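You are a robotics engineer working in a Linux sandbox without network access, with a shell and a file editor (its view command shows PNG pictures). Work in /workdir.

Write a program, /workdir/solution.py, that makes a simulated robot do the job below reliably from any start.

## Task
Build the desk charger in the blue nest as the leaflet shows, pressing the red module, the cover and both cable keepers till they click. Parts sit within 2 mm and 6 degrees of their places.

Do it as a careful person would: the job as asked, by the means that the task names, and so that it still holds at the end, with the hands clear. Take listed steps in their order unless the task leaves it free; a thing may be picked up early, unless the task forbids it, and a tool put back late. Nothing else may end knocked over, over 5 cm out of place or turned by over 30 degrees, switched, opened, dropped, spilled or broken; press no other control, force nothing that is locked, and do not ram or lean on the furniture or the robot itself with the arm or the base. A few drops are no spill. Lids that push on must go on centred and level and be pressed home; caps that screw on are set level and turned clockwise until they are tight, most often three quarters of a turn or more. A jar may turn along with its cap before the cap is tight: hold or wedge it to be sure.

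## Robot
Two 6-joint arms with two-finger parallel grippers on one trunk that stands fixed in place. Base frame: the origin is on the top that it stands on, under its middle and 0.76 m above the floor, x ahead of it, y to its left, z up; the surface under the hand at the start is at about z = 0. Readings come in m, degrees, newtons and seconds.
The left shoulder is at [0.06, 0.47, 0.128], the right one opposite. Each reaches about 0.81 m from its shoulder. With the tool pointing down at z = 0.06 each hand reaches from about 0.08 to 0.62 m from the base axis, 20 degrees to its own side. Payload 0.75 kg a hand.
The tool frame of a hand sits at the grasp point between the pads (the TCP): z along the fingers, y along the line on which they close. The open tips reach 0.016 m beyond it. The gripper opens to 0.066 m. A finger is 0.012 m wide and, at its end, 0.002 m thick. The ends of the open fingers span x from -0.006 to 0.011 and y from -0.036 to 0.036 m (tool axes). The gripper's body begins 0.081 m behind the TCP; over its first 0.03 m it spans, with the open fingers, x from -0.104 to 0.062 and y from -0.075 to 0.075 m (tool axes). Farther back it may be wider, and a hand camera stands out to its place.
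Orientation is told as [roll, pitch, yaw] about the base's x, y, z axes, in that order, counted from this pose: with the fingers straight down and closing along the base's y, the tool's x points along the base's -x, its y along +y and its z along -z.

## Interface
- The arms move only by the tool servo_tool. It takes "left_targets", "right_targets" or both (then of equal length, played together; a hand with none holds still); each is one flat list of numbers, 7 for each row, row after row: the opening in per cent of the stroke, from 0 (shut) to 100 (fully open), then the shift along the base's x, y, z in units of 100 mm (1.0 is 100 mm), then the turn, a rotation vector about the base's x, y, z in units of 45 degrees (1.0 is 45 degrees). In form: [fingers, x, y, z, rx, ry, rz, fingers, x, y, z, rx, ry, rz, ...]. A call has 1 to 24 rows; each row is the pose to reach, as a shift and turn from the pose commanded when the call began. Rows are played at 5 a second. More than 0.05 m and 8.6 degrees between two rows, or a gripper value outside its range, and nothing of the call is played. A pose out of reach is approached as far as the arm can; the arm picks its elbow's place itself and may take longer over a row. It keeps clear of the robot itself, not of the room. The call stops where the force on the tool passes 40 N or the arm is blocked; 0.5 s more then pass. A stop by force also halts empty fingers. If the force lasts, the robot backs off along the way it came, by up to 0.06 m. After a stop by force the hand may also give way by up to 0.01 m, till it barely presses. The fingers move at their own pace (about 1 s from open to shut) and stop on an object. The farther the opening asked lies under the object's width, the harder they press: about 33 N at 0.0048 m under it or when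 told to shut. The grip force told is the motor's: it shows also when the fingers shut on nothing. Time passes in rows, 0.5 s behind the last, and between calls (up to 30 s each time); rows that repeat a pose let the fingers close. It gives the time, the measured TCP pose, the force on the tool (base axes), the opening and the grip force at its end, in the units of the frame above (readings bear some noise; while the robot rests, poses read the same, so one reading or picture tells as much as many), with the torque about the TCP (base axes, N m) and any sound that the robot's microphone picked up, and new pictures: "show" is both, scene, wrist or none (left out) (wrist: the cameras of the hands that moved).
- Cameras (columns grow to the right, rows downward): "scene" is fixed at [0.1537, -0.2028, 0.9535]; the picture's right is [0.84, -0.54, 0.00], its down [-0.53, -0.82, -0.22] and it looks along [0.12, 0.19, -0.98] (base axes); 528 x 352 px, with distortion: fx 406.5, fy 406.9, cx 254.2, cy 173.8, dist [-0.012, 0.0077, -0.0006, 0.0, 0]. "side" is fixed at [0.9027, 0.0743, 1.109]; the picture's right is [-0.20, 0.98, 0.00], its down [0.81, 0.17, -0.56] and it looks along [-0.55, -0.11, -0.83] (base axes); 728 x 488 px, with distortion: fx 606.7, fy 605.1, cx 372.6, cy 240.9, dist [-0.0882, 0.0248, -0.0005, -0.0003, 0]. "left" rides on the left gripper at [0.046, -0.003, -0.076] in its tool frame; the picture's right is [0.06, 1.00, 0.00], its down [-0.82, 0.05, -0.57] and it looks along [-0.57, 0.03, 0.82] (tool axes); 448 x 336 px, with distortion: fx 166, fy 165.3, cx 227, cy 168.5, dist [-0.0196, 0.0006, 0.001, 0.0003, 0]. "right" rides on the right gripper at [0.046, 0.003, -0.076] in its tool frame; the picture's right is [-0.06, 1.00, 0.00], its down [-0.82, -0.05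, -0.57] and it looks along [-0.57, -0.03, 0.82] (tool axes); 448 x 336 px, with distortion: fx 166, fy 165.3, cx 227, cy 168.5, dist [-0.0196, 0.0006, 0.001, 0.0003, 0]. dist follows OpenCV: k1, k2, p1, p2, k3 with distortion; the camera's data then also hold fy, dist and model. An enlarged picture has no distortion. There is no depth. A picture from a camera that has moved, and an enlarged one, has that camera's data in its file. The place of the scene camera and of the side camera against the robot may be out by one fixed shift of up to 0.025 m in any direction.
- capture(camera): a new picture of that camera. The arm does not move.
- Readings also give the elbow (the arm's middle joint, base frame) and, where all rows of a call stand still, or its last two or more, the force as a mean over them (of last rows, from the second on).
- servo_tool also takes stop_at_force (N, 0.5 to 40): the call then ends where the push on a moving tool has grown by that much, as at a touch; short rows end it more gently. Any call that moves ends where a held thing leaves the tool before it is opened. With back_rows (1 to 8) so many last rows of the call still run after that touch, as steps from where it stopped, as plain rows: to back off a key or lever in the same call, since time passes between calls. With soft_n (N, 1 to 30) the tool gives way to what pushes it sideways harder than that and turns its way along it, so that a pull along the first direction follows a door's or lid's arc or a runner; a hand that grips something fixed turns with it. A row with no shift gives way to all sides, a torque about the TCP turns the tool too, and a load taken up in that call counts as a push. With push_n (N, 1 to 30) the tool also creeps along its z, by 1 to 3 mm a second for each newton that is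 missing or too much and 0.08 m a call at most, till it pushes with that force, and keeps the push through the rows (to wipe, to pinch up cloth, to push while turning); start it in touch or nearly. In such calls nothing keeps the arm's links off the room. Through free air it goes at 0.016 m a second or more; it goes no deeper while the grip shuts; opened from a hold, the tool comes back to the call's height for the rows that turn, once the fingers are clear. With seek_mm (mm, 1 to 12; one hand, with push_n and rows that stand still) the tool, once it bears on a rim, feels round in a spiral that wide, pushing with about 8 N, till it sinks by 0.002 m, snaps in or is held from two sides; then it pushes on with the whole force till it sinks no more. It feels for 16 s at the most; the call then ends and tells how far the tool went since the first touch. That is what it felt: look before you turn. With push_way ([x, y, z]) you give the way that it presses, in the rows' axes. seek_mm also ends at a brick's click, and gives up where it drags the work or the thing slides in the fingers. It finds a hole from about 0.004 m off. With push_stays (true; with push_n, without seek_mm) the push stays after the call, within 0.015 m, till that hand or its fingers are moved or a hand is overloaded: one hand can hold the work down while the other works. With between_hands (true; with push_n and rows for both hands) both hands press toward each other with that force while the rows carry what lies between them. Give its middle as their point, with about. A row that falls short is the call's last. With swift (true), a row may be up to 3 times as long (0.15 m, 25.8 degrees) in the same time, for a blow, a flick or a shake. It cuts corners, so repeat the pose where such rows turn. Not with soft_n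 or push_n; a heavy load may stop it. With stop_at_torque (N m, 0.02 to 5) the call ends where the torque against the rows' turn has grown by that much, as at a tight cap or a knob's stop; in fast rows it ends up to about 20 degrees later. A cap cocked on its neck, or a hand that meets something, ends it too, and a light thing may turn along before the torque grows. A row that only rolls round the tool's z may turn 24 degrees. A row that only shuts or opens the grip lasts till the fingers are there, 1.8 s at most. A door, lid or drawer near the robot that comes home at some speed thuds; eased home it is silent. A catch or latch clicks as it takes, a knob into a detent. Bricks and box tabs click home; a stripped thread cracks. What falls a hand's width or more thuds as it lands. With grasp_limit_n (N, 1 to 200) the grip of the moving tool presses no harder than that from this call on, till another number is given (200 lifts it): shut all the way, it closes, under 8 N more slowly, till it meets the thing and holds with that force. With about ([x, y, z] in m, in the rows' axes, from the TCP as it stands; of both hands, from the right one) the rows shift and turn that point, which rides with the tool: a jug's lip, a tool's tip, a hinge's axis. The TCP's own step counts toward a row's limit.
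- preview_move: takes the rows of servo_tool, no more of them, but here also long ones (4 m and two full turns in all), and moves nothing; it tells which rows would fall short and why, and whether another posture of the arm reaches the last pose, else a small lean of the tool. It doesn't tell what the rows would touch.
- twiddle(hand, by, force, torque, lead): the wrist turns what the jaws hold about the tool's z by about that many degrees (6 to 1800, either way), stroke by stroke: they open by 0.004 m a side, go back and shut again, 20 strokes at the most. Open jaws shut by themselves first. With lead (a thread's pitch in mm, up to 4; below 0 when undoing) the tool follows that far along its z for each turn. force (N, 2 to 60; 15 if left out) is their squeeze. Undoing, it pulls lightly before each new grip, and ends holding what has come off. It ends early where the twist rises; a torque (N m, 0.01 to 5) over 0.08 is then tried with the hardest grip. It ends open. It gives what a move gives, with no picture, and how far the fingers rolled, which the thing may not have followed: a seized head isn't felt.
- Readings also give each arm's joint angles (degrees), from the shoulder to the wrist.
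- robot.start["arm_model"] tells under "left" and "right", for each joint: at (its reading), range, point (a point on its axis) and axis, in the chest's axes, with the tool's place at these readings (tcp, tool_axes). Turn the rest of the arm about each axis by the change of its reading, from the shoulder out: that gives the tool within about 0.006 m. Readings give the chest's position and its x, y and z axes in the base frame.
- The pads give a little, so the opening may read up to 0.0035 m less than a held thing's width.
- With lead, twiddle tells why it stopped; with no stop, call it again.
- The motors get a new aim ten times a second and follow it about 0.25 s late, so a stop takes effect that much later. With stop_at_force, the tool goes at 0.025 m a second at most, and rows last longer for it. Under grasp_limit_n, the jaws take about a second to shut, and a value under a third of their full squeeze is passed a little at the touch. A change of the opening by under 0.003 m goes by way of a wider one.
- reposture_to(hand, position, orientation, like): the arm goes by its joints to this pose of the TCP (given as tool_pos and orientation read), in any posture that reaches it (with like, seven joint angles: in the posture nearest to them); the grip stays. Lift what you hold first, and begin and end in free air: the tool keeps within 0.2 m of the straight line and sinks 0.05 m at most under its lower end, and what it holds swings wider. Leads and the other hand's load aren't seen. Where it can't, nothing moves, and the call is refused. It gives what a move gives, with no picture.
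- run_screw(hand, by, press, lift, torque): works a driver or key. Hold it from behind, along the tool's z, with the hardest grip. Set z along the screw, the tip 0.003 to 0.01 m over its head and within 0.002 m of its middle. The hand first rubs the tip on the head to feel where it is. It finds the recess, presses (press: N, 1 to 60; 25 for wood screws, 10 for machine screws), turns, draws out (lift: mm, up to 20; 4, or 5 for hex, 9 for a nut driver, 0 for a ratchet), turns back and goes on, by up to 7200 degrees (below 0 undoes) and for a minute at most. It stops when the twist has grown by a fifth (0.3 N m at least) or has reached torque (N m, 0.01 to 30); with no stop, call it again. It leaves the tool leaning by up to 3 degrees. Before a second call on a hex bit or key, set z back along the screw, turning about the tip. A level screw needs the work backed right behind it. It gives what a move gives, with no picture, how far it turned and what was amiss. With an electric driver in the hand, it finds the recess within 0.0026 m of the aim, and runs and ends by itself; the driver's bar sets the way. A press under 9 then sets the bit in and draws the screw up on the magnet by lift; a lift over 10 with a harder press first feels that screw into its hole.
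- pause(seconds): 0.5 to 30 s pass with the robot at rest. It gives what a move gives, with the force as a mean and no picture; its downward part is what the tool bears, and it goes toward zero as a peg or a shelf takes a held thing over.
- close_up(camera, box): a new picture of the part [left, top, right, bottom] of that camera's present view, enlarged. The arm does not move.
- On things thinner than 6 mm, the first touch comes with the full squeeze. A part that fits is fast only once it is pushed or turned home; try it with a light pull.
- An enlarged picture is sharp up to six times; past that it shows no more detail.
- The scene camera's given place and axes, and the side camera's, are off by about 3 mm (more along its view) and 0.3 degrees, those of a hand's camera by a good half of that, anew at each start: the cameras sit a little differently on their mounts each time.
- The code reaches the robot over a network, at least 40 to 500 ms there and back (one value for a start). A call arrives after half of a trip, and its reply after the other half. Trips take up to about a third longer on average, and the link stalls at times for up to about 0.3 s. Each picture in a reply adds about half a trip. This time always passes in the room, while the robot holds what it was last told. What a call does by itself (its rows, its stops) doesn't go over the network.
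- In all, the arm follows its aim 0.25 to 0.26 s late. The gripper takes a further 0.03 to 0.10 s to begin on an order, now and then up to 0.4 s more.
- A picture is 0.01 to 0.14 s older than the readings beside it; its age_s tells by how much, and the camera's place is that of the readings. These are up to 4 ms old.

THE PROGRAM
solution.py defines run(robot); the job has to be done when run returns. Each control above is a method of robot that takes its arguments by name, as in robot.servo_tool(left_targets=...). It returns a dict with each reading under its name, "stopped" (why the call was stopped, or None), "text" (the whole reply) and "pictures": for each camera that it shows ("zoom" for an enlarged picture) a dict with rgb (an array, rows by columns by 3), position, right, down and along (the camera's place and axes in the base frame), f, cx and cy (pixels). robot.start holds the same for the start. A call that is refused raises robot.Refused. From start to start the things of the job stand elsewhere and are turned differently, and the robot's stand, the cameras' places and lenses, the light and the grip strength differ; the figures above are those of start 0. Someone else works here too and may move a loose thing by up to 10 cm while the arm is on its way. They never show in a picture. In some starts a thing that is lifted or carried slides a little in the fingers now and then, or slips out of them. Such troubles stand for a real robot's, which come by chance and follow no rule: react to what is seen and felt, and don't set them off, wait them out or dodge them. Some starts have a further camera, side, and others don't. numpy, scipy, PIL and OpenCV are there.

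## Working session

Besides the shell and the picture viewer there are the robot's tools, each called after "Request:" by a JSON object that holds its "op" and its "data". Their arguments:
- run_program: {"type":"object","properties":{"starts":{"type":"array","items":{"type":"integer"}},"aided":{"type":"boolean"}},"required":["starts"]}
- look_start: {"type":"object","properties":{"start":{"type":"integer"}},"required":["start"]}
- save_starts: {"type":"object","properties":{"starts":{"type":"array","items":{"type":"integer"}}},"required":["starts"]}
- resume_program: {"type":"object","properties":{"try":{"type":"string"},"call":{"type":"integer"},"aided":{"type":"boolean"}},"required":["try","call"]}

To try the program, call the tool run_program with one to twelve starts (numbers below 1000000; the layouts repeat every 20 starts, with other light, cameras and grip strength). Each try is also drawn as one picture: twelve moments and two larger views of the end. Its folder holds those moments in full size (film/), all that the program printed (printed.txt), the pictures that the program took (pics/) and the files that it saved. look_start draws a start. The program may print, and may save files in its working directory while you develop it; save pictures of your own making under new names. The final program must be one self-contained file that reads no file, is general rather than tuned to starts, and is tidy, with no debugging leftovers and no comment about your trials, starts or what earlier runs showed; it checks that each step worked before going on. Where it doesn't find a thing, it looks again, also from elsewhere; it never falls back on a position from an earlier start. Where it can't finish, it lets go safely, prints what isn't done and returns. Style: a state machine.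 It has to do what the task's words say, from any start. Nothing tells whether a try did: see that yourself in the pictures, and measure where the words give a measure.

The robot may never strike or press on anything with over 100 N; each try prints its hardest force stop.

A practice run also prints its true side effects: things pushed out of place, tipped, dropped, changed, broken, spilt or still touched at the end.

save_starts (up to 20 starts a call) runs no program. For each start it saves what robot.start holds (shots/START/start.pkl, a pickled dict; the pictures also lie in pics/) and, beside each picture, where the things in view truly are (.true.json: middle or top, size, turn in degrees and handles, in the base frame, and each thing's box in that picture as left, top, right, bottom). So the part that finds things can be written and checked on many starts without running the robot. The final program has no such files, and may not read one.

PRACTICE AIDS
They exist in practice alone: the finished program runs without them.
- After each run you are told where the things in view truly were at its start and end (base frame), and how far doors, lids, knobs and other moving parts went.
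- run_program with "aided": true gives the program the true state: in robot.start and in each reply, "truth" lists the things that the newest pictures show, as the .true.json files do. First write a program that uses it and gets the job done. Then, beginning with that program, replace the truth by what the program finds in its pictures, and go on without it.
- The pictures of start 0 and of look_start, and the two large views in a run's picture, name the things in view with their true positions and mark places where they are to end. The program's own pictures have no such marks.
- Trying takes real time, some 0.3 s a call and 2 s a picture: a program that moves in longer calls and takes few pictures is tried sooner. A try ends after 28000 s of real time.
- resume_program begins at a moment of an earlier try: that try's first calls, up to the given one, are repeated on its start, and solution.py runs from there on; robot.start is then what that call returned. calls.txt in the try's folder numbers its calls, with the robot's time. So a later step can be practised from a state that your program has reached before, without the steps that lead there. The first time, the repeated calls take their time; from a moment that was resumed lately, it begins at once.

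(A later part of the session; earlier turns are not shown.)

View /workdir/shots/0/pics/000_side.png

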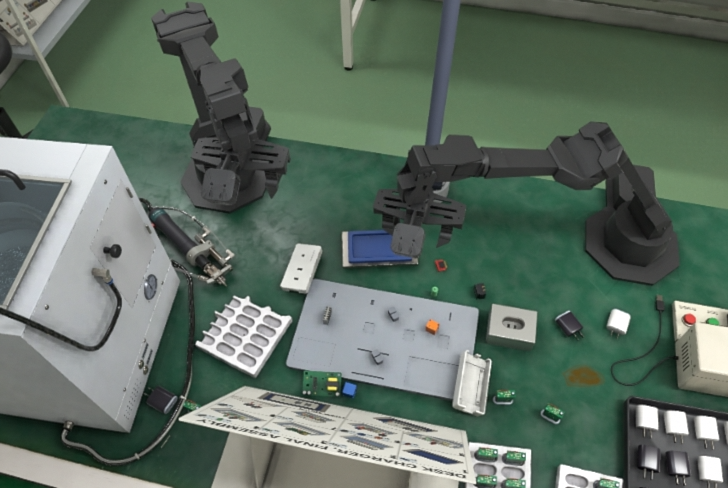

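View /workdir/shots/0/pics/000_scene.png

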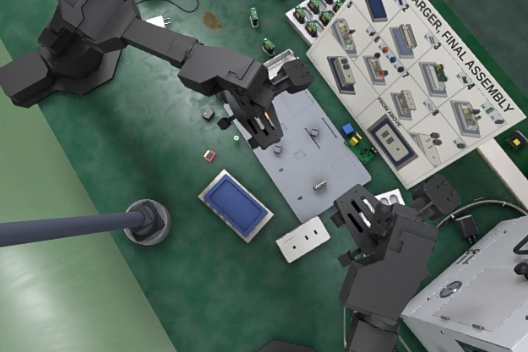

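```bash
cd /workdir; python3 - <<'E'
import json,glob
for s in range(20):
    T={}
    for c in ['scene','side','left','right']:
        try: d=json.load(open(f'shots/{s}/pics/000_{c}.true.json'))
        except: continue
        k={}
        for t in d['things']:
            key=(t['name'],tuple(t['centre']))
            T[key]=t
    print('--- start',s)
    for k in sorted(T):
        t=T[k]
        print('  %-18s'%t['name'],t['centre'],t.get('size'),'yaw',t.get('yaw'),'tilt',t.get('tilt'),t.get('foot_top_z'))
E
```

```text
--- start 0
  assembly nest      [0.19, -0.075, 0.011] [0.16, 0.09, 0.021] yaw -76.0 tilt 0 [0.0, 0.021]
  blue port block    [0.517, -0.065, 0.009] [0.018, 0.021, 0.021] yaw 6.0 tilt 90 [0.0, 0.018]
  cable keeper       [0.348, -0.014, 0.02] [0.014, 0.026, 0.016] yaw 127.0 tilt 0 [0.012, 0.028]
  cable keeper       [0.445, -0.027, 0.02] [0.014, 0.026, 0.016] yaw -50.0 tilt 0 [0.012, 0.028]
  closing jig        [0.33, 0.22, 0.021] [0.09, 0.07, 0.042] yaw -90.0 tilt 0 [0.0, 0.042]
  control module     [0.202, 0.063, 0.003] [0.006, 0.026, 0.022] yaw -66.0 tilt 90 [0.0, 0.006]
  cooling block      [0.379, -0.142, 0.021] [0.01, 0.03, 0.026] yaw -90.0 tilt 0 [0.008, 0.034]
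  feeder side door   [0.445, -0.459, 0.271] None yaw None tilt None None
  kit tray           [0.395, -0.022, 0.006] [0.35, 0.2, 0.012] yaw -90.0 tilt 0 [0.0, 0.012]
  light guide        [0.277, 0.058, 0.016] [0.012, 0.012, 0.032] yaw 4.0 tilt 2 [0.0, 0.033]
  lower housing      [0.46, 0.158, 0.021] [0.112, 0.058, 0.02] yaw 179.0 tilt 23 [0.0, 0.042]
  main board         [0.517, -0.119, 0.018] [0.072, 0.046, 0.022] yaw -81.0 tilt 19 [0.0, 0.035]
  mains inlet        [0.254, 0.15, 0.011] [0.018, 0.026, 0.021] yaw 110.0 tilt 0 [0.0, 0.021]
  orange port block  [0.362, 0.066, 0.023] [0.018, 0.021, 0.021] yaw 162.0 tilt 0 [0.012, 0.033]
  top cover          [0.277, -0.224, 0.013] [0.112, 0.058, 0.018] yaw 178.0 tilt 10 [-0.001, 0.027]
  torn foam tray     [0.446, -0.294, 0.01] [0.132, 0.135, 0.02] yaw -105.0 tilt 0 [0.0, 0.02]
--- start 1
  assembly nest      [0.226, -0.028, 0.011] [0.16, 0.09, 0.021] yaw -85.0 tilt 0 [0.0, 0.021]
  blue port block    [0.507, -0.143, 0.011] [0.018, 0.021, 0.021] yaw 176.0 tilt 0 [0.0, 0.021]
  cable keeper       [0.327, 0.021, 0.02] [0.014, 0.026, 0.016] yaw 179.0 tilt 0 [0.012, 0.028]
  cable keeper       [0.369, -0.129, 0.02] [0.014, 0.026, 0.016] yaw -87.0 tilt 0 [0.012, 0.028]
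  closing jig        [0.33, 0.22, 0.021] [0.09, 0.07, 0.042] yaw -90.0 tilt 0 [0.0, 0.042]
  control module     [0.261, 0.133, 0.003] [0.006, 0.026, 0.022] yaw 7.0 tilt 90 [0.0, 0.006]
  cooling block      [0.275, -0.185, 0.005] [0.01, 0.03, 0.026] yaw -129.0 tilt 90 [0.0, 0.01]
  fitted charger board [0.291, 0.334, 0.01] [0.038, 0.016, 0.04] yaw -50.0 tilt 90 [0.002, 0.019]
  kit tray           [0.395, -0.022, 0.006] [0.35, 0.2, 0.012] yaw -90.0 tilt 0 [0.0, 0.012]
  light guide        [0.19, 0.098, 0.016] [0.012, 0.012, 0.032] yaw -177.0 tilt 2 [0.0, 0.033]
  lower housing      [0.457, 0.09, 0.02] [0.112, 0.058, 0.02] yaw -90.0 tilt 0 [0.01, 0.03]
  main board         [0.455, -0.15, 0.022] [0.072, 0.046, 0.022] yaw -90.0 tilt 0 [0.011, 0.033]
  mains inlet        [0.515, 0.114, 0.011] [0.018, 0.026, 0.021] yaw -129.0 tilt 0 [0.0, 0.021]
  orange port block  [0.206, -0.152, 0.011] [0.018, 0.021, 0.021] yaw -100.0 tilt 0 [0.0, 0.021]
  screwed charger board [0.475, 0.22, 0.02] [0.038, 0.016, 0.04] yaw -80.0 tilt 180 [0.0, 0.04]
  top cover          [0.457, -0.038, 0.018] [0.112, 0.058, 0.018] yaw -90.0 tilt 0 [0.009, 0.027]
--- start 2
  assembly nest      [0.19, -0.014, 0.011] [0.16, 0.09, 0.021] yaw -95.0 tilt 0 [0.0, 0.021]
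  blue port block    [0.316, 0.051, 0.023] [0.018, 0.021, 0.021] yaw -9.0 tilt 0 [0.012, 0.033]
  cable keeper       [0.395, -0.014, 0.02] [0.014, 0.026, 0.016] yaw 84.0 tilt 0 [0.012, 0.028]
  cable keeper       [0.494, 0.103, 0.02] [0.014, 0.026, 0.016] yaw 88.0 tilt 0 [0.012, 0.028]
  closing jig        [0.33, 0.22, 0.021] [0.09, 0.07, 0.042] yaw -90.0 tilt 0 [0.0, 0.042]
  control module     [0.325, 0.098, 0.018] [0.006, 0.026, 0.022] yaw -90.0 tilt 0 [0.008, 0.029]
  cooling block      [0.297, -0.211, 0.005] [0.01, 0.03, 0.026] yaw -98.0 tilt 90 [0.0, 0.01]
  kit tray           [0.395, -0.022, 0.006] [0.35, 0.2, 0.012] yaw -90.0 tilt 0 [0.0, 0.012]
  light guide        [0.209, 0.125, 0.016] [0.012, 0.012, 0.032] yaw -65.0 tilt 2 [0.0, 0.033]
  lower housing      [0.42, 0.107, 0.022] [0.112, 0.058, 0.02] yaw -104.0 tilt 0 [0.012, 0.032]
  main board         [0.426, -0.16, 0.023] [0.072, 0.046, 0.022] yaw -38.0 tilt 0 [0.012, 0.034]
  mains inlet        [0.247, 0.112, 0.011] [0.018, 0.026, 0.021] yaw -165.0 tilt 0 [0.0, 0.021]
  orange port block  [0.334, -0.099, 0.023] [0.018, 0.021, 0.021] yaw -91.0 tilt 0 [0.012, 0.033]
  screwed charger board [0.475, 0.22, 0.02] [0.038, 0.016, 0.04] yaw -80.0 tilt 180 [0.0, 0.04]
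  top cover          [0.457, -0.038, 0.018] [0.112, 0.058, 0.018] yaw -90.0 tilt 0 [0.009, 0.027]
  torn foam tray     [0.446, -0.294, 0.01] [0.132, 0.135, 0.02] yaw -105.0 tilt 0 [0.0, 0.02]
--- start 3
  assembly nest      [0.17, -0.093, 0.011] [0.16, 0.09, 0.021] yaw 160.0 tilt 0 [0.0, 0.021]
  blue port block    [0.384, -0.232, 0.023] [0.018, 0.021, 0.021] yaw 130.0 tilt 0 [0.012, 0.033]
  cable keeper       [0.262, -0.271, 0.008] [0.014, 0.026, 0.016] yaw -48.0 tilt 0 [0.0, 0.016]
  cable keeper       [0.512, -0.251, 0.007] [0.014, 0.026, 0.016] yaw 164.0 tilt 90 [0.0, 0.014]
  charger            [0.3, 0.242, 0.01] [0.037, 0.02, 0.057] yaw -50.0 tilt 90 [0.0, 0.021]
  closing jig        [0.33, 0.12, 0.021] [0.09, 0.07, 0.042] yaw -90.0 tilt 0 [0.0, 0.042]
  control module     [0.325, -0.002, 0.018] [0.006, 0.026, 0.022] yaw -90.0 tilt 0 [0.008, 0.029]
  cooling block      [0.521, 0.049, 0.005] [0.01, 0.03, 0.026] yaw -2.0 tilt 90 [0.0, 0.01]
  fitted charger board [0.291, 0.234, 0.01] [0.038, 0.016, 0.04] yaw -50.0 tilt 90 [0.002, 0.019]
  light guide        [0.22, -0.257, 0.016] [0.012, 0.012, 0.032] yaw -73.0 tilt 2 [0.0, 0.033]
  lower housing      [0.457, -0.01, 0.02] [0.112, 0.058, 0.02] yaw -90.0 tilt 0 [0.01, 0.03]
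  main board         [0.455, -0.25, 0.022] [0.072, 0.046, 0.022] yaw -90.0 tilt 0 [0.011, 0.033]
  mains inlet        [0.437, 0.086, 0.011] [0.018, 0.026, 0.021] yaw -178.0 tilt 0 [0.0, 0.021]
  orange port block  [0.371, -0.272, 0.023] [0.018, 0.021, 0.021] yaw 117.0 tilt 0 [0.012, 0.033]
  screwed charger board [0.475, 0.12, 0.02] [0.038, 0.016, 0.04] yaw -80.0 tilt 180 [0.0, 0.04]
  top cover          [0.457, -0.138, 0.018] [0.112, 0.058, 0.018] yaw -90.0 tilt 0 [0.009, 0.027]
--- start 4
  assembly nest      [0.184, -0.033, 0.011] [0.16, 0.09, 0.021] yaw -160.0 tilt 0 [0.0, 0.021]
  blue port block    [0.376, -0.173, 0.023] [0.018, 0.021, 0.021] yaw -24.0 tilt 0 [0.012, 0.033]
  cable keeper       [0.232, -0.148, 0.008] [0.014, 0.026, 0.016] yaw -111.0 tilt 0 [0.0, 0.016]
  cable keeper       [0.413, 0.203, 0.008] [0.014, 0.026, 0.016] yaw 65.0 tilt 0 [0.0, 0.016]
  closing jig        [0.33, 0.22, 0.021] [0.09, 0.07, 0.042] yaw -90.0 tilt 0 [0.0, 0.042]
  control module     [0.225, 0.091, 0.003] [0.006, 0.026, 0.022] yaw -155.0 tilt 90 [0.0, 0.006]
  cooling block      [0.388, -0.055, 0.017] [0.01, 0.03, 0.026] yaw -63.0 tilt 90 [0.012, 0.022]
  kit tray           [0.395, -0.022, 0.006] [0.35, 0.2, 0.012] yaw -90.0 tilt 0 [0.0, 0.012]
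  light guide        [0.277, 0.137, 0.016] [0.012, 0.012, 0.032] yaw 123.0 tilt 2 [0.0, 0.033]
  lower housing      [0.457, 0.09, 0.02] [0.112, 0.058, 0.02] yaw -90.0 tilt 0 [0.01, 0.03]
  main board         [0.47, -0.164, 0.023] [0.072, 0.046, 0.022] yaw -178.0 tilt 0 [0.012, 0.034]
  mains inlet        [0.346, 0.147, 0.023] [0.018, 0.026, 0.021] yaw -65.0 tilt 0 [0.012, 0.033]
  orange port block  [0.315, -0.219, 0.009] [0.018, 0.021, 0.021] yaw 99.0 tilt 90 [0.0, 0.018]
  screwed charger board [0.475, 0.22, 0.02] [0.038, 0.016, 0.04] yaw -80.0 tilt 180 [0.0, 0.04]
  top cover          [0.457, -0.038, 0.018] [0.112, 0.058, 0.018] yaw -90.0 tilt 0 [0.009, 0.027]
  torn foam tray     [0.446, -0.294, 0.01] [0.132, 0.135, 0.02] yaw -105.0 tilt 0 [0.0, 0.02]
--- start 5
  assembly nest      [0.188, -0.107, 0.011] [0.16, 0.09, 0.021] yaw -112.0 tilt 0 [0.0, 0.021]
  blue port block    [0.262, -0.266, 0.011] [0.018, 0.021, 0.021] yaw 136.0 tilt 0 [0.0, 0.021]
  cable keeper       [0.266, -0.375, 0.008] [0.014, 0.026, 0.016] yaw 106.0 tilt 0 [0.0, 0.016]
  cable keeper       [0.534, 0.102, 0.008] [0.014, 0.026, 0.016] yaw 161.0 tilt 0 [0.0, 0.016]
  closing jig        [0.33, 0.12, 0.021] [0.09, 0.07, 0.042] yaw -90.0 tilt 0 [0.0, 0.042]
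  control module     [0.27, -0.08, 0.003] [0.006, 0.026, 0.022] yaw -12.0 tilt 90 [0.0, 0.006]
  cooling block      [0.385, -0.157, 0.017] [0.01, 0.03, 0.026] yaw -18.0 tilt 90 [0.012, 0.022]
  feeder side door   [0.445, -0.559, 0.271] None yaw None tilt None None
  light guide        [0.22, 0.042, 0.016] [0.012, 0.012, 0.032] yaw -46.0 tilt 2 [0.0, 0.033]
  lower housing      [0.446, -0.02, 0.022] [0.112, 0.058, 0.02] yaw -16.0 tilt 0 [0.012, 0.032]
  main board         [0.455, -0.25, 0.022] [0.072, 0.046, 0.022] yaw -90.0 tilt 0 [0.011, 0.033]
  mains inlet        [0.414, 0.086, 0.011] [0.018, 0.026, 0.021] yaw -151.0 tilt 0 [0.0, 0.021]
  orange port block  [0.521, -0.161, 0.011] [0.018, 0.021, 0.021] yaw 145.0 tilt 0 [0.0, 0.021]
  screwed charger board [0.475, 0.12, 0.02] [0.038, 0.016, 0.04] yaw -80.0 tilt 180 [0.0, 0.04]
  top cover          [0.457, -0.138, 0.018] [0.112, 0.058, 0.018] yaw -90.0 tilt 0 [0.009, 0.027]
  torn foam tray     [0.446, -0.394, 0.01] [0.132, 0.135, 0.02] yaw -105.0 tilt 0 [0.0, 0.02]
--- start 6
  assembly nest      [0.188, 0.125, 0.011] [0.16, 0.09, 0.021] yaw 29.0 tilt 0 [0.0, 0.021]
  blue port block    [0.296, 0.016, 0.023] [0.018, 0.021, 0.021] yaw -15.0 tilt 0 [0.012, 0.033]
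  cable keeper       [0.397, 0.068, 0.02] [0.014, 0.026, 0.016] yaw 58.0 tilt 0 [0.012, 0.028]
  cable keeper       [0.52, -0.006, 0.008] [0.014, 0.026, 0.016] yaw -153.0 tilt 0 [0.0, 0.016]
  closing jig        [0.33, 0.32, 0.021] [0.09, 0.07, 0.042] yaw -90.0 tilt 0 [0.0, 0.042]
  control module     [0.27, 0.237, 0.003] [0.006, 0.026, 0.022] yaw 180.0 tilt 90 [0.0, 0.006]
  cooling block      [0.265, -0.06, 0.005] [0.01, 0.03, 0.026] yaw -172.0 tilt 90 [0.0, 0.01]
  kit tray           [0.395, 0.078, 0.006] [0.35, 0.2, 0.012] yaw -90.0 tilt 0 [0.0, 0.012]
  light guide        [0.528, 0.187, 0.016] [0.012, 0.012, 0.032] yaw -79.0 tilt 2 [0.0, 0.033]
  lower housing      [0.442, 0.213, 0.022] [0.112, 0.058, 0.02] yaw 48.0 tilt 0 [0.012, 0.032]
  main board         [0.427, -0.034, 0.023] [0.072, 0.046, 0.022] yaw -3.0 tilt 0 [0.012, 0.034]
  mains inlet        [0.332, 0.147, 0.023] [0.018, 0.026, 0.021] yaw 129.0 tilt 0 [0.012, 0.033]
  orange port block  [0.52, 0.098, 0.011] [0.018, 0.021, 0.021] yaw 177.0 tilt 0 [0.0, 0.021]
  screwed charger board [0.475, 0.32, 0.02] [0.038, 0.016, 0.04] yaw -80.0 tilt 180 [0.0, 0.04]
  top cover          [0.457, 0.062, 0.018] [0.112, 0.058, 0.018] yaw -90.0 tilt 0 [0.009, 0.027]
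  torn foam tray     [0.446, -0.194, 0.01] [0.132, 0.135, 0.02] yaw -105.0 tilt 0 [0.0, 0.02]
--- start 7
  assembly nest      [0.179, -0.134, 0.011] [0.16, 0.09, 0.021] yaw 105.0 tilt 0 [0.0, 0.021]
  blue port block    [0.345, -0.148, 0.023] [0.018, 0.021, 0.021] yaw -165.0 tilt 0 [0.012, 0.033]
  cable keeper       [0.275, 0.092, 0.008] [0.014, 0.026, 0.016] yaw 34.0 tilt 0 [0.0, 0.016]
  cable keeper       [0.469, -0.186, 0.019] [0.014, 0.026, 0.016] yaw -88.0 tilt 0 [0.011, 0.027]
  closing jig        [0.33, 0.17, 0.021] [0.09, 0.07, 0.042] yaw -90.0 tilt 0 [0.0, 0.042]
  control module     [0.325, 0.048, 0.018] [0.006, 0.026, 0.022] yaw -90.0 tilt 0 [0.008, 0.029]
  cooling block      [0.506, -0.225, 0.012] [0.01, 0.03, 0.026] yaw -180.0 tilt 98 [0.0, 0.025]
  feeder side door   [0.445, -0.509, 0.271] None yaw None tilt None None
  kit tray           [0.395, -0.072, 0.006] [0.35, 0.2, 0.012] yaw -90.0 tilt 0 [0.0, 0.012]
  light guide        [0.177, 0.031, 0.016] [0.012, 0.012, 0.032] yaw 112.0 tilt 2 [0.0, 0.033]
  lower housing      [0.457, 0.04, 0.02] [0.112, 0.058, 0.02] yaw -90.0 tilt 0 [0.01, 0.03]
  main board         [0.308, -0.26, 0.02] [0.072, 0.046, 0.022] yaw -28.0 tilt 15 [0.0, 0.04]
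  mains inlet        [0.222, 0.046, 0.011] [0.018, 0.026, 0.021] yaw -91.0 tilt 0 [0.0, 0.021]
  orange port block  [0.346, -0.082, 0.023] [0.018, 0.021, 0.021] yaw -73.0 tilt 0 [0.012, 0.033]
  screwed charger board [0.475, 0.17, 0.02] [0.038, 0.016, 0.04] yaw -80.0 tilt 180 [0.0, 0.04]
  top cover          [0.457, -0.088, 0.018] [0.112, 0.058, 0.018] yaw -90.0 tilt 0 [0.009, 0.027]
--- start 8
  assembly nest      [0.186, 0.089, 0.011] [0.16, 0.09, 0.021] yaw 20.0 tilt 0 [0.0, 0.021]
  blue port block    [0.354, -0.027, 0.023] [0.018, 0.021, 0.021] yaw 78.0 tilt 0 [0.012, 0.033]
  cable keeper       [0.264, 0.221, 0.008] [0.014, 0.026, 0.016] yaw -68.0 tilt 0 [0.0, 0.016]
  cable keeper       [0.379, -0.064, 0.02] [0.014, 0.026, 0.016] yaw 71.0 tilt 0 [0.012, 0.028]
  closing jig        [0.33, 0.32, 0.021] [0.09, 0.07, 0.042] yaw -90.0 tilt 0 [0.0, 0.042]
  control module     [0.436, 0.272, 0.003] [0.006, 0.026, 0.022] yaw -164.0 tilt 90 [0.0, 0.006]
  cooling block      [0.199, -0.157, 0.005] [0.01, 0.03, 0.026] yaw -64.0 tilt 90 [0.0, 0.01]
  kit tray           [0.395, 0.078, 0.006] [0.35, 0.2, 0.012] yaw -90.0 tilt 0 [0.0, 0.012]
  light guide        [0.272, -0.006, 0.006] [0.012, 0.012, 0.032] yaw 90.0 tilt 90 [-0.002, 0.013]
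  lower housing      [0.472, 0.19, 0.022] [0.112, 0.058, 0.02] yaw 1.0 tilt 0 [0.012, 0.032]
  main board         [0.364, 0.127, 0.023] [0.072, 0.046, 0.022] yaw 177.0 tilt 0 [0.012, 0.034]
  mains inlet        [0.348, 0.232, 0.023] [0.018, 0.026, 0.021] yaw -118.0 tilt 0 [0.012, 0.033]
  orange port block  [0.519, -0.021, 0.011] [0.018, 0.021, 0.021] yaw -155.0 tilt 0 [0.0, 0.021]
  screwed charger board [0.475, 0.32, 0.02] [0.038, 0.016, 0.04] yaw -80.0 tilt 180 [0.0, 0.04]
  screwed charger board [0.49, 0.41, 0.02] [0.038, 0.016, 0.04] yaw -110.0 tilt 180 [0.0, 0.04]
  top cover          [0.457, 0.062, 0.018] [0.112, 0.058, 0.018] yaw -90.0 tilt 0 [0.009, 0.027]
--- start 9
  assembly nest      [0.182, 0.048, 0.011] [0.16, 0.09, 0.021] yaw -84.0 tilt 0 [0.0, 0.021]
  blue port block    [0.34, 0.096, 0.023] [0.018, 0.021, 0.021] yaw -159.0 tilt 0 [0.012, 0.033]
  cable keeper       [0.237, 0.316, 0.008] [0.014, 0.026, 0.016] yaw 63.0 tilt 0 [0.0, 0.016]
  cable keeper       [0.343, -0.077, 0.02] [0.014, 0.026, 0.016] yaw -147.0 tilt 0 [0.012, 0.028]
  closing jig        [0.33, 0.32, 0.021] [0.09, 0.07, 0.042] yaw -90.0 tilt 0 [0.0, 0.042]
  control module     [0.409, 0.303, 0.003] [0.006, 0.026, 0.022] yaw -143.0 tilt 90 [0.0, 0.006]
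  cooling block      [0.379, -0.042, 0.021] [0.01, 0.03, 0.026] yaw -90.0 tilt 0 [0.008, 0.034]
  feeder side door   [0.445, -0.359, 0.271] None yaw None tilt None None
  kit tray           [0.395, 0.078, 0.006] [0.35, 0.2, 0.012] yaw -90.0 tilt 0 [0.0, 0.012]
  light guide        [0.194, 0.237, 0.016] [0.012, 0.012, 0.032] yaw -78.0 tilt 2 [0.0, 0.033]
  lower housing      [0.457, 0.19, 0.02] [0.112, 0.058, 0.02] yaw -90.0 tilt 0 [0.01, 0.03]
  main board         [0.455, -0.05, 0.022] [0.072, 0.046, 0.022] yaw -90.0 tilt 0 [0.011, 0.033]
  mains inlet        [0.515, -0.073, 0.011] [0.018, 0.026, 0.021] yaw -63.0 tilt 0 [0.0, 0.021]
  orange port block  [0.376, 0.138, 0.023] [0.018, 0.021, 0.021] yaw -13.0 tilt 0 [0.012, 0.033]
< truncated lines 169-175 >
...4, 0.026, 0.016] yaw -148.0 tilt 90 [0.0, 0.014]
  closing jig        [0.33, 0.17, 0.021] [0.09, 0.07, 0.042] yaw -90.0 tilt 0 [0.0, 0.042]
  control module     [0.523, -0.171, 0.003] [0.006, 0.026, 0.022] yaw 158.0 tilt 90 [0.0, 0.006]
  cooling block      [0.522, -0.214, 0.005] [0.01, 0.03, 0.026] yaw 166.0 tilt 90 [0.0, 0.01]
  fitted charger board [0.291, 0.284, 0.01] [0.038, 0.016, 0.04] yaw -50.0 tilt 90 [0.002, 0.019]
  kit tray           [0.395, -0.072, 0.006] [0.35, 0.2, 0.012] yaw -90.0 tilt 0 [0.0, 0.012]
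  light guide        [0.307, -0.314, 0.016] [0.012, 0.012, 0.032] yaw -9.0 tilt 2 [0.0, 0.033]
  lower housing      [0.457, 0.04, 0.02] [0.112, 0.058, 0.02] yaw -90.0 tilt 0 [0.01, 0.03]
  main board         [0.426, -0.2, 0.023] [0.072, 0.046, 0.022] yaw 38.0 tilt 0 [0.012, 0.034]
  mains inlet        [0.345, 0.005, 0.023] [0.018, 0.026, 0.021] yaw 60.0 tilt 0 [0.012, 0.033]
  orange port block  [0.23, 0.087, 0.011] [0.018, 0.021, 0.021] yaw -11.0 tilt 0 [0.0, 0.021]
  screwed charger board [0.475, 0.17, 0.02] [0.038, 0.016, 0.04] yaw -80.0 tilt 180 [0.0, 0.04]
  top cover          [0.457, -0.088, 0.018] [0.112, 0.058, 0.018] yaw -90.0 tilt 0 [0.009, 0.027]
--- start 11
  assembly nest      [0.195, 0.067, 0.011] [0.16, 0.09, 0.021] yaw 174.0 tilt 0 [0.0, 0.021]
  blue port block    [0.365, 0.003, 0.023] [0.018, 0.021, 0.021] yaw -26.0 tilt 0 [0.012, 0.033]
  cable keeper       [0.218, -0.093, 0.008] [0.014, 0.026, 0.016] yaw 174.0 tilt 0 [0.0, 0.016]
  cable keeper       [0.399, 0.114, 0.02] [0.014, 0.026, 0.016] yaw 168.0 tilt 0 [0.012, 0.028]
  closing jig        [0.33, 0.32, 0.021] [0.09, 0.07, 0.042] yaw -90.0 tilt 0 [0.0, 0.042]
  control module     [0.213, 0.25, 0.003] [0.006, 0.026, 0.022] yaw -116.0 tilt 90 [0.0, 0.006]
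  cooling block      [0.27, -0.098, 0.005] [0.01, 0.03, 0.026] yaw -150.0 tilt 90 [0.0, 0.01]
  kit tray           [0.395, 0.078, 0.006] [0.35, 0.2, 0.012] yaw -90.0 tilt 0 [0.0, 0.012]
  light guide        [0.269, -0.034, 0.006] [0.012, 0.012, 0.032] yaw 90.0 tilt 90 [-0.002, 0.013]
  lower housing      [0.435, 0.219, 0.022] [0.112, 0.058, 0.02] yaw 178.0 tilt 0 [0.012, 0.032]
  main board         [0.455, -0.05, 0.022] [0.072, 0.046, 0.022] yaw -90.0 tilt 0 [0.011, 0.033]
  mains inlet        [0.227, 0.198, 0.011] [0.018, 0.026, 0.021] yaw -109.0 tilt 0 [0.0, 0.021]
  orange port block  [0.518, -0.057, 0.011] [0.018, 0.021, 0.021] yaw 20.0 tilt 0 [0.0, 0.021]
  screwed charger board [0.475, 0.32, 0.02] [0.038, 0.016, 0.04] yaw -80.0 tilt 180 [0.0, 0.04]
  top cover          [0.457, 0.062, 0.018] [0.112, 0.058, 0.018] yaw -90.0 tilt 0 [0.009, 0.027]
  torn foam tray     [0.446, -0.194, 0.01] [0.132, 0.135, 0.02] yaw -105.0 tilt 0 [0.0, 0.02]
--- start 12
  assembly nest      [0.21, -0.009, 0.011] [0.16, 0.09, 0.021] yaw -96.0 tilt 0 [0.0, 0.021]
  blue port block    [0.512, -0.133, 0.011] [0.018, 0.021, 0.021] yaw -45.0 tilt 0 [0.0, 0.021]
  cable keeper       [0.279, -0.12, 0.007] [0.014, 0.026, 0.016] yaw -21.0 tilt 90 [0.0, 0.014]
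  cable keeper       [0.364, -0.069, 0.02] [0.014, 0.026, 0.016] yaw 180.0 tilt 0 [0.012, 0.028]
  closing jig        [0.33, 0.22, 0.021] [0.09, 0.07, 0.042] yaw -90.0 tilt 0 [0.0, 0.042]
  control module     [0.2, -0.15, 0.003] [0.006, 0.026, 0.022] yaw 127.0 tilt 90 [0.0, 0.006]
  cooling block      [0.213, -0.224, 0.005] [0.01, 0.03, 0.026] yaw -162.0 tilt 90 [0.0, 0.01]
  feeder side door   [0.445, -0.459, 0.271] None yaw None tilt None None
  kit tray           [0.395, -0.022, 0.006] [0.35, 0.2, 0.012] yaw -90.0 tilt 0 [0.0, 0.012]
  light guide        [0.185, 0.116, 0.016] [0.012, 0.012, 0.032] yaw -114.0 tilt 2 [0.0, 0.033]
  lower housing      [0.457, 0.09, 0.02] [0.112, 0.058, 0.02] yaw -90.0 tilt 0 [0.01, 0.03]
  main board         [0.455, -0.15, 0.022] [0.072, 0.046, 0.022] yaw -90.0 tilt 0 [0.011, 0.033]
  mains inlet        [0.371, 0.137, 0.023] [0.018, 0.026, 0.021] yaw 75.0 tilt 0 [0.012, 0.033]
  orange port block  [0.24, 0.147, 0.011] [0.018, 0.021, 0.021] yaw -109.0 tilt 0 [0.0, 0.021]
  top cover          [0.457, -0.038, 0.018] [0.112, 0.058, 0.018] yaw -90.0 tilt 0 [0.009, 0.027]
  torn foam tray     [0.446, -0.294, 0.01] [0.132, 0.135, 0.02] yaw -105.0 tilt 0 [0.0, 0.02]
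--- start 13
  assembly nest      [0.23, 0.089, 0.011] [0.16, 0.09, 0.021] yaw -92.0 tilt 0 [0.0, 0.021]
  blue port block    [0.223, -0.059, 0.011] [0.018, 0.021, 0.021] yaw -101.0 tilt 0 [0.0, 0.021]
  cable keeper       [0.316, -0.11, 0.011] [0.014, 0.026, 0.016] yaw 151.0 tilt 27 [-0.002, 0.025]
  cable keeper       [0.319, 0.136, 0.02] [0.014, 0.026, 0.016] yaw -59.0 tilt 0 [0.012, 0.028]
  closing jig        [0.33, 0.32, 0.021] [0.09, 0.07, 0.042] yaw -90.0 tilt 0 [0.0, 0.042]
  control module     [0.269, 0.221, 0.003] [0.006, 0.026, 0.022] yaw -40.0 tilt 90 [0.0, 0.006]
  cooling block      [0.267, -0.07, 0.005] [0.01, 0.03, 0.026] yaw 163.0 tilt 90 [0.0, 0.01]
  kit tray           [0.395, 0.078, 0.006] [0.35, 0.2, 0.012] yaw -90.0 tilt 0 [0.0, 0.012]
  light guide        [0.327, -0.042, 0.024] [0.012, 0.012, 0.032] yaw 39.0 tilt 0 [0.008, 0.041]
  lower housing      [0.457, 0.19, 0.02] [0.112, 0.058, 0.02] yaw -90.0 tilt 0 [0.01, 0.03]
  main board         [0.455, -0.05, 0.022] [0.072, 0.046, 0.022] yaw -90.0 tilt 0 [0.011, 0.033]
  mains inlet        [0.334, 0.084, 0.023] [0.018, 0.026, 0.021] yaw -92.0 tilt 0 [0.012, 0.033]
  orange port block  [0.384, -0.014, 0.023] [0.018, 0.021, 0.021] yaw 99.0 tilt 0 [0.012, 0.033]
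  screwed charger board [0.475, 0.32, 0.02] [0.038, 0.016, 0.04] yaw -80.0 tilt 180 [0.0, 0.04]
  top cover          [0.457, 0.062, 0.018] [0.112, 0.058, 0.018] yaw -90.0 tilt 0 [0.009, 0.027]
  torn foam tray     [0.446, -0.194, 0.01] [0.132, 0.135, 0.02] yaw -105.0 tilt 0 [0.0, 0.02]
--- start 14
  assembly nest      [0.175, -0.053, 0.011] [0.16, 0.09, 0.021] yaw -106.0 tilt 0 [0.0, 0.021]
  blue port block    [0.322, 0.129, 0.023] [0.018, 0.021, 0.021] yaw 176.0 tilt 0 [0.012, 0.033]
  cable keeper       [0.348, -0.158, 0.011] [0.014, 0.026, 0.016] yaw 180.0 tilt 32 [-0.002, 0.025]
  cable keeper       [0.364, 0.139, 0.02] [0.014, 0.026, 0.016] yaw -105.0 tilt 28 [0.01, 0.03]
  closing jig        [0.33, 0.27, 0.021] [0.09, 0.07, 0.042] yaw -90.0 tilt 0 [0.0, 0.042]
  control module     [0.349, 0.214, 0.003] [0.006, 0.026, 0.022] yaw 160.0 tilt 90 [0.0, 0.006]
  cooling block      [0.507, 0.091, 0.009] [0.01, 0.03, 0.026] yaw -180.0 tilt 53 [-0.002, 0.021]
  kit tray           [0.395, 0.028, 0.006] [0.35, 0.2, 0.012] yaw -90.0 tilt 0 [0.0, 0.012]
  light guide        [0.519, -0.029, 0.016] [0.012, 0.012, 0.032] yaw 147.0 tilt 2 [0.0, 0.033]
  lower housing      [0.457, 0.14, 0.02] [0.112, 0.058, 0.02] yaw -90.0 tilt 0 [0.01, 0.03]
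  main board         [0.503, -0.095, 0.02] [0.072, 0.046, 0.022] yaw 91.0 tilt 25 [0.0, 0.04]
  mains inlet        [0.223, 0.091, 0.011] [0.018, 0.026, 0.021] yaw 179.0 tilt 0 [0.0, 0.021]
  orange port block  [0.283, 0.145, 0.011] [0.018, 0.021, 0.021] yaw -93.0 tilt 0 [0.0, 0.021]
  screwed charger board [0.475, 0.27, 0.02] [0.038, 0.016, 0.04] yaw -80.0 tilt 180 [0.0, 0.04]
  top cover          [0.457, 0.012, 0.018] [0.112, 0.058, 0.018] yaw -90.0 tilt 0 [0.009, 0.027]
  torn foam tray     [0.446, -0.244, 0.01] [0.132, 0.135, 0.02] yaw -105.0 tilt 0 [0.0, 0.02]
--- start 15
  assembly nest      [0.187, -0.093, 0.011] [0.16, 0.09, 0.021] yaw -118.0 tilt 0 [0.0, 0.021]
  blue port block    [0.516, 0.035, 0.011] [0.018, 0.021, 0.021] yaw 178.0 tilt 0 [0.0, 0.021]
  cable keeper       [0.252, 0.149, 0.008] [0.014, 0.026, 0.016] yaw 117.0 tilt 0 [0.0, 0.016]
  cable keeper       [0.389, 0.17, 0.007] [0.014, 0.026, 0.016] yaw 68.0 tilt 90 [0.0, 0.014]
  closing jig        [0.33, 0.22, 0.021] [0.09, 0.07, 0.042] yaw -90.0 tilt 0 [0.0, 0.042]
  control module     [0.417, 0.229, 0.003] [0.006, 0.026, 0.022] yaw 147.0 tilt 90 [0.0, 0.006]
  cooling block      [0.179, 0.087, 0.005] [0.01, 0.03, 0.026] yaw 63.0 tilt 90 [0.0, 0.01]
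  kit tray           [0.395, -0.022, 0.006] [0.35, 0.2, 0.012] yaw -90.0 tilt 0 [0.0, 0.012]
  light guide        [0.51, 0.215, 0.016] [0.012, 0.012, 0.032] yaw 82.0 tilt 2 [0.0, 0.033]
  lower housing      [0.457, 0.09, 0.02] [0.112, 0.058, 0.02] yaw -90.0 tilt 0 [0.01, 0.03]
  main board         [0.343, -0.123, 0.023] [0.072, 0.046, 0.022] yaw 83.0 tilt 0 [0.012, 0.034]
  mains inlet        [0.273, 0.039, 0.011] [0.018, 0.026, 0.021] yaw -101.0 tilt 0 [0.0, 0.021]
  orange port block  [0.467, -0.143, 0.022] [0.018, 0.021, 0.021] yaw -38.0 tilt 3 [0.011, 0.033]
  screwed charger board [0.475, 0.22, 0.02] [0.038, 0.016, 0.04] yaw -80.0 tilt 180 [0.0, 0.04]
  top cover          [0.457, -0.038, 0.018] [0.112, 0.058, 0.018] yaw -90.0 tilt 0 [0.009, 0.027]
  torn foam tray     [0.446, -0.294, 0.01] [0.132, 0.135, 0.02] yaw -105.0 tilt 0 [0.0, 0.02]
--- start 16
  assembly nest      [0.175, -0.026, 0.011] [0.16, 0.09, 0.021] yaw -96.0 tilt 0 [0.0, 0.021]
  blue port block    [0.277, -0.173, 0.011] [0.018, 0.021, 0.021] yaw 3.0 tilt 0 [0.0, 0.021]
  cable keeper       [0.26, -0.257, 0.008] [0.014, 0.026, 0.016] yaw -27.0 tilt 0 [0.0, 0.016]
  cable keeper       [0.299, 0.144, 0.02] [0.014, 0.026, 0.016] yaw 101.0 tilt 0 [0.012, 0.028]
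  closing jig        [0.33, 0.22, 0.021] [0.09, 0.07, 0.042] yaw -90.0 tilt 0 [0.0, 0.042]
  control module     [0.256, 0.119, 0.003] [0.006, 0.026, 0.022] yaw 5.0 tilt 90 [0.0, 0.006]
  cooling block      [0.206, -0.148, 0.005] [0.01, 0.03, 0.026] yaw -71.0 tilt 90 [0.0, 0.01]
  feeder side door   [0.445, -0.459, 0.271] None yaw None tilt None None
  kit tray           [0.395, -0.022, 0.006] [0.35, 0.2, 0.012] yaw -90.0 tilt 0 [0.0, 0.012]
  light guide        [0.215, 0.097, 0.016] [0.012, 0.012, 0.032] yaw -84.0 tilt 2 [0.0, 0.033]
  lower housing      [0.457, 0.09, 0.02] [0.112, 0.058, 0.02] yaw -90.0 tilt 0 [0.01, 0.03]
  main board         [0.288, 0.006, 0.021] [0.072, 0.046, 0.022] yaw 47.0 tilt 15 [0.0, 0.043]
  mains inlet        [0.342, -0.112, 0.023] [0.018, 0.026, 0.021] yaw 54.0 tilt 0 [0.012, 0.033]
  orange port block  [0.397, -0.007, 0.023] [0.018, 0.021, 0.021] yaw 93.0 tilt 0 [0.012, 0.033]
  top cover          [0.457, -0.038, 0.018] [0.112, 0.058, 0.018] yaw -90.0 tilt 0 [0.009, 0.027]
  torn foam tray     [0.446, -0.294, 0.01] [0.132, 0.135, 0.02] yaw -105.0 tilt 0 [0.0, 0.02]
--- start 17
  assembly nest      [0.17, -0.055, 0.011] [0.16, 0.09, 0.021] yaw -96.0 tilt 0 [0.0, 0.021]
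  blue port block    [0.332, 0.095, 0.023] [0.018, 0.021, 0.021] yaw -100.0 tilt 0 [0.012, 0.033]
  cable keeper       [0.261, -0.206, 0.008] [0.014, 0.026, 0.016] yaw 54.0 tilt 0 [0.0, 0.016]
  cable keeper       [0.377, -0.077, 0.02] [0.014, 0.026, 0.016] yaw 51.0 tilt 0 [0.012, 0.028]
  charger shell      [0.473, 0.435, 0.014] [0.037, 0.02, 0.057] yaw -91.0 tilt 90 [0.004, 0.025]
  charger shell      [0.473, 0.49, 0.014] [0.037, 0.02, 0.057] yaw -85.0 tilt 90 [0.004, 0.025]
  charger tester     [0.295, 0.6, 0.05] [0.2, 0.19, 0.1] yaw -90.0 tilt 0 [0.0, 0.1]
  control module     [0.26, 0.024, 0.003] [0.006, 0.026, 0.022] yaw 50.0 tilt 90 [0.0, 0.006]
  cooling block      [0.264, -0.14, 0.005] [0.01, 0.03, 0.026] yaw 79.0 tilt 90 [0.0, 0.01]
  feeder side door   [0.445, -0.509, 0.271] None yaw None tilt None None
  light guide        [0.392, 0.12, 0.016] [0.012, 0.012, 0.032] yaw -27.0 tilt 2 [0.0, 0.033]
  lower housing      [0.457, 0.04, 0.02] [0.112, 0.058, 0.02] yaw -90.0 tilt 0 [0.01, 0.03]
  main board         [0.47, -0.22, 0.023] [0.072, 0.046, 0.022] yaw 169.0 tilt 0 [0.012, 0.034]
  mains inlet        [0.283, -0.262, 0.011] [0.018, 0.026, 0.021] yaw 14.0 tilt 0 [0.0, 0.021]
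  orange port block  [0.216, -0.194, 0.011] [0.018, 0.021, 0.021] yaw -109.0 tilt 0 [0.0, 0.021]
  top cover          [0.457, -0.088, 0.018] [0.112, 0.058, 0.018] yaw -90.0 tilt 0 [0.009, 0.027]
--- start 18
  assembly nest      [0.18, 0.058, 0.011] [0.16, 0.09, 0.021] yaw -158.0 tilt 0 [0.0, 0.021]
  blue port block    [0.389, 0.273, 0.009] [0.018, 0.021, 0.021] yaw 22.0 tilt 90 [0.0, 0.018]
  cable keeper       [0.191, 0.199, 0.008] [0.014, 0.026, 0.016] yaw -45.0 tilt 0 [0.0, 0.016]
  cable keeper       [0.287, -0.168, 0.008] [0.014, 0.026, 0.016] yaw -11.0 tilt 0 [0.0, 0.016]
  closing jig        [0.33, 0.32, 0.021] [0.09, 0.07, 0.042] yaw -90.0 tilt 0 [0.0, 0.042]
  control module     [0.242, -0.059, 0.003] [0.006, 0.026, 0.022] yaw -71.0 tilt 90 [0.0, 0.006]
  cooling block      [0.517, 0.014, 0.005] [0.01, 0.03, 0.026] yaw 29.0 tilt 90 [0.0, 0.01]
  light guide        [0.38, 0.126, 0.026] [0.012, 0.012, 0.032] yaw -92.0 tilt 0 [0.01, 0.043]
  lower housing      [0.457, 0.19, 0.02] [0.112, 0.058, 0.02] yaw -90.0 tilt 0 [0.01, 0.03]
  main board         [0.455, -0.05, 0.022] [0.072, 0.046, 0.022] yaw -90.0 tilt 0 [0.011, 0.033]
  mains inlet        [0.33, -0.009, 0.023] [0.018, 0.026, 0.021] yaw 152.0 tilt 0 [0.012, 0.033]
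  orange port block  [0.285, -0.119, 0.009] [0.018, 0.021, 0.021] yaw -33.0 tilt 90 [0.0, 0.018]
  screwed charger board [0.475, 0.32, 0.02] [0.038, 0.016, 0.04] yaw -80.0 tilt 180 [0.0, 0.04]
  screwed charger board [0.49, 0.41, 0.02] [0.038, 0.016, 0.04] yaw -110.0 tilt 180 [0.0, 0.04]
  top cover          [0.457, 0.062, 0.018] [0.112, 0.058, 0.018] yaw -90.0 tilt 0 [0.009, 0.027]
  torn foam tray     [0.446, -0.194, 0.01] [0.132, 0.135, 0.02] yaw -105.0 tilt 0 [0.0, 0.02]
--- start 19
  assembly nest      [0.202, 0.098, 0.011] [0.16, 0.09, 0.021] yaw -111.0 tilt 0 [0.0, 0.021]
  blue port block    [0.241, -0.1, 0.011] [0.018, 0.021, 0.021] yaw -3.0 tilt 0 [0.0, 0.021]
  cable keeper       [0.326, -0.13, 0.02] [0.014, 0.026, 0.016] yaw -15.0 tilt 0 [0.012, 0.028]
  cable keeper       [0.517, 0.041, 0.008] [0.014, 0.026, 0.016] yaw 77.0 tilt 0 [0.0, 0.016]
  closing jig        [0.33, 0.22, 0.021] [0.09, 0.07, 0.042] yaw -90.0 tilt 0 [0.0, 0.042]
  control module     [0.233, -0.162, 0.003] [0.006, 0.026, 0.022] yaw -17.0 tilt 90 [0.0, 0.006]
  cooling block      [0.182, -0.075, 0.005] [0.01, 0.03, 0.026] yaw -165.0 tilt 90 [0.0, 0.01]
  fitted charger board [0.291, 0.334, 0.01] [0.038, 0.016, 0.04] yaw -50.0 tilt 90 [0.002, 0.019]
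  kit tray           [0.395, -0.022, 0.006] [0.35, 0.2, 0.012] yaw -90.0 tilt 0 [0.0, 0.012]
  light guide        [0.513, -0.055, 0.016] [0.012, 0.012, 0.032] yaw 82.0 tilt 2 [0.0, 0.033]
  lower housing      [0.457, 0.09, 0.02] [0.112, 0.058, 0.02] yaw -90.0 tilt 0 [0.01, 0.03]
  main board         [0.455, -0.15, 0.022] [0.072, 0.046, 0.022] yaw -90.0 tilt 0 [0.011, 0.033]
  mains inlet        [0.4, 0.134, 0.023] [0.018, 0.026, 0.021] yaw 158.0 tilt 0 [0.012, 0.033]
  orange port block  [0.366, -0.005, 0.023] [0.018, 0.021, 0.021] yaw -149.0 tilt 0 [0.012, 0.033]
  screwed charger board [0.475, 0.22, 0.02] [0.038, 0.016, 0.04] yaw -80.0 tilt 180 [0.0, 0.04]
  top cover          [0.457, -0.038, 0.018] [0.112, 0.058, 0.018] yaw -90.0 tilt 0 [0.009, 0.027]
```

```bash
cd /workdir; python3 - <<'E'
from PIL import Image
for k in range(2):
    W=Image.new('RGB',(528*3,352*4))
    for i in range(10):
        s=k*10+i
        W.paste(Image.open(f'shots/{s}/pics/000_scene.png'),((i%3)*528,(i//3)*352))
    W.save(f'pics/scene_all{k}.png')
E
cat > solution.py <<'E'
import numpy as np
def run(robot):
    for box in ([290,0,528,180],[300,0,420,80],[340,0,460,80],[320,40,440,120],[380,40,500,120],[340,100,460,180],[400,80,520,160]):
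        r=robot.close_up(camera='scene',box=box)
        p=r['pictures']['zoom']
        print(box,{a:(b if a!='rgb' else b.shape) for a,b in p.items()}, r['clock'] if 'clock' in r else r.keys())
    print(r['text'])
E
```

```text
(no output)
```

Request:
{"op": "run_program", "data": {"starts": [0], "aided": true}}

```text
start 0: the program ran to its end; ended at 1 s after 7 calls; force stops 0; side effects: none; picture: runs/003_start0/film.png
truly, at the start (base frame, m): assembly nest middle [0.19, -0.075, 0.011], turned -76.0 degrees; lower housing middle [0.46, 0.158, 0.021], turned 179.0 degrees; main board middle [0.517, -0.119, 0.018], turned -81.0 degrees; mains inlet middle [0.254, 0.15, 0.011], turned 110.0 degrees; blue port block middle [0.517, -0.065, 0.009], turned 6.0 degrees; orange port block middle [0.362, 0.066, 0.023], turned 162.0 degrees; cooling block middle [0.379, -0.142, 0.021], turned -90.0 degrees; light guide middle [0.277, 0.058, 0.016], turned 4.0 degrees; control module middle [0.202, 0.063, 0.003], turned -66.0 degrees; top cover middle [0.277, -0.224, 0.013], turned 178.0 degrees; cable keeper middle [0.445, -0.027, 0.02], turned -50.0 degrees; cable keeper middle [0.348, -0.014, 0.02], turned 127.0 degrees; feeder side door middle [0.445, -0.459, 0.271], turned to 0.0 degrees (shut 0.0, open 110.0); kit tray middle [0.395, -0.022, 0.006], turned -90.0 degrees; closing jig middle [0.33, 0.22, 0.021], turned -90.0 degrees; torn foam tray middle [0.446, -0.294, 0.01], turned -105.0 degrees
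truly, at the end (base frame, m): assembly nest middle [0.19, -0.075, 0.011], turned -76.0 degrees; lower housing middle [0.46, 0.158, 0.021], turned 179.0 degrees; main board middle [0.517, -0.119, 0.018], turned -81.0 degrees; mains inlet middle [0.254, 0.15, 0.011], turned 110.0 degrees; blue port block middle [0.517, -0.065, 0.009], turned 6.0 degrees; orange port block middle [0.362, 0.066, 0.023], turned 162.0 degrees; cooling block middle [0.379, -0.142, 0.021], turned -90.0 degrees; light guide middle [0.277, 0.058, 0.016], turned 4.0 degrees; control module middle [0.202, 0.063, 0.003], turned -66.0 degrees; top cover middle [0.277, -0.224, 0.013], turned 178.0 degrees; cable keeper middle [0.445, -0.027, 0.02], turned -50.0 degrees; cable keeper middle [0.348, -0.014, 0.02], turned 127.0 degrees; feeder side door middle [0.445, -0.459, 0.271], turned to 0.0 degrees (shut 0.0, open 110.0); kit tray middle [0.395, -0.022, 0.006], turned -90.0 degrees; closing jig middle [0.33, 0.22, 0.021], turned -90.0 degrees; torn foam tray middle [0.446, -0.294, 0.01], turned -105.0 degrees
truly, parts that move: feeder side door turns from 0 (shut) to 110 (open) degrees: 0 at the start, 0 to 0 on the way, 0 at the end
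'cx': -17.2, 'cy': 341.6, 'age_s': 0.059, 'rgb': (354, 528, 3)} dict_keys(['stopped', 'text', '1.96 times; it has an f, cx and cy of its own', 'truth', 'pictures'])
[300, 0, 420, 80] {'position': array([ 0.1537, -0.2028,  0.9535]), 'right': array([ 0.839 , -0.5442,  0.    ]), 'down': array([-0.5307, -0.8181, -0.2214]), 'along': array([ 0.1205,  0.1857, -0.9752]), 'f': 1782.8, 'cx': -201.2, 'cy': 764.1, 'age_s': 0.096, 'rgb': (354, 528, 3)} dict_keys(['stopped', 'text', '4.39 times; it has an f, cx and cy of its own', 'truth', 'pictures'])
[340, 0, 460, 80] {'position': array([ 0.1537, -0.2028,  0.9535]), 'right': array([ 0.839 , -0.5442,  0.    ]), 'down': array([-0.5307, -0.8181, -0.2214]), 'along': array([ 0.1205,  0.1857, -0.9752]), 'f': 1780.3, 'cx': -376.4, 'cy': 763.6, 'age_s': 0.057, 'rgb': (354, 528, 3)} dict_keys(['stopped', 'text', '4.38 times; it has an f, cx and cy of its own', 'truth', 'pictures'])
[320, 40, 440, 120] {'position': array([ 0.1537, -0.2028,  0.9535]), 'right': array([ 0.839 , -0.5442,  0.    ]), 'down': array([-0.5307, -0.8181, -0.2214]), 'along': array([ 0.1205,  0.1857, -0.9752]), 'f': 1781.5, 'cx': -288.6, 'cy': 588.2, 'age_s': 0.074, 'rgb': (354, 528, 3)} dict_keys(['stopped', 'text', '4.38 times; it has an f, cx and cy of its own', 'truth', 'pictures'])
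[380, 40, 500, 120] {'position': array([ 0.1537, -0.2028,  0.9535]), 'right': array([ 0.839 , -0.5442,  0.    ]), 'down': array([-0.5307, -0.8181, -0.2214]), 'along': array([ 0.1205,  0.1857, -0.9752]), 'f': 1776.5, 'cx': -550.3, 'cy': 587.4, 'age_s': 0.101, 'rgb': (354, 528, 3)} dict_keys(['stopped', 'text', '4.37 times; it has an f, cx and cy of its own', 'truth', 'pictures'])
[340, 100, 460, 180] {'position': array([ 0.1537, -0.2028,  0.9535]), 'right': array([ 0.839 , -0.5442,  0.    ]), 'down': array([-0.5307, -0.8181, -0.2214]), 'along': array([ 0.1205,  0.1857, -0.9752]), 'f': 1781.5, 'cx': -376.2, 'cy': 325.2, 'age_s': 0.072, 'rgb': (354, 528, 3)} dict_keys(['stopped', 'text', '4.38 times; it has an f, cx and cy of its own', 'truth', 'pictures'])
[400, 80, 520, 160] {'position': array([ 0.1537, -0.2028,  0.9535]), 'right': array([ 0.839 , -0.5442,  0.    ]), 'down': array([-0.5307, -0.8181, -0.2214]), 'along': array([ 0.1205,  0.1857, -0.9752]), 'f': 1776.5, 'cx': -638.0, 'cy': 412.2, 'age_s': 0.089, 'rgb': (354, 528, 3)} dict_keys(['stopped', 'text', '4.37 times; it has an f, cx and cy of its own', 'truth', 'pictures'])
4.37 times; it has an f, cx and cy of its own
```

```bash
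cd /workdir; ls -R runs/003_start0; cat runs/003_start0/calls.txt
```

```text
runs/003_start0:
calls.txt
film
film.png
pics
printed.txt
solution.py

runs/003_start0/film:
00_0s.png
01_0s.png
02_0s.png
03_0s.png
04_0s.png
05_0s.png
06_1s.png
07_1s.png
08_1s.png
09_1s.png
10_1s.png
11_1s.png

runs/003_start0/pics:
000_left.json
000_left.png
000_right.json
000_right.png
000_scene.json
000_scene.png
000_side.json
000_side.png
001_zoom.json
001_zoom.png
002_zoom.json
002_zoom.png
003_zoom.json
003_zoom.png
004_zoom.json
004_zoom.png
005_zoom.json
005_zoom.png
006_zoom.json
006_zoom.png
007_zoom.json
007_zoom.png
1 0.1 s close_up
2 0.3 s close_up
3 0.4 s close_up
4 0.6 s close_up
5 0.7 s close_up
6 0.9 s close_up
7 1.1 s close_up
```

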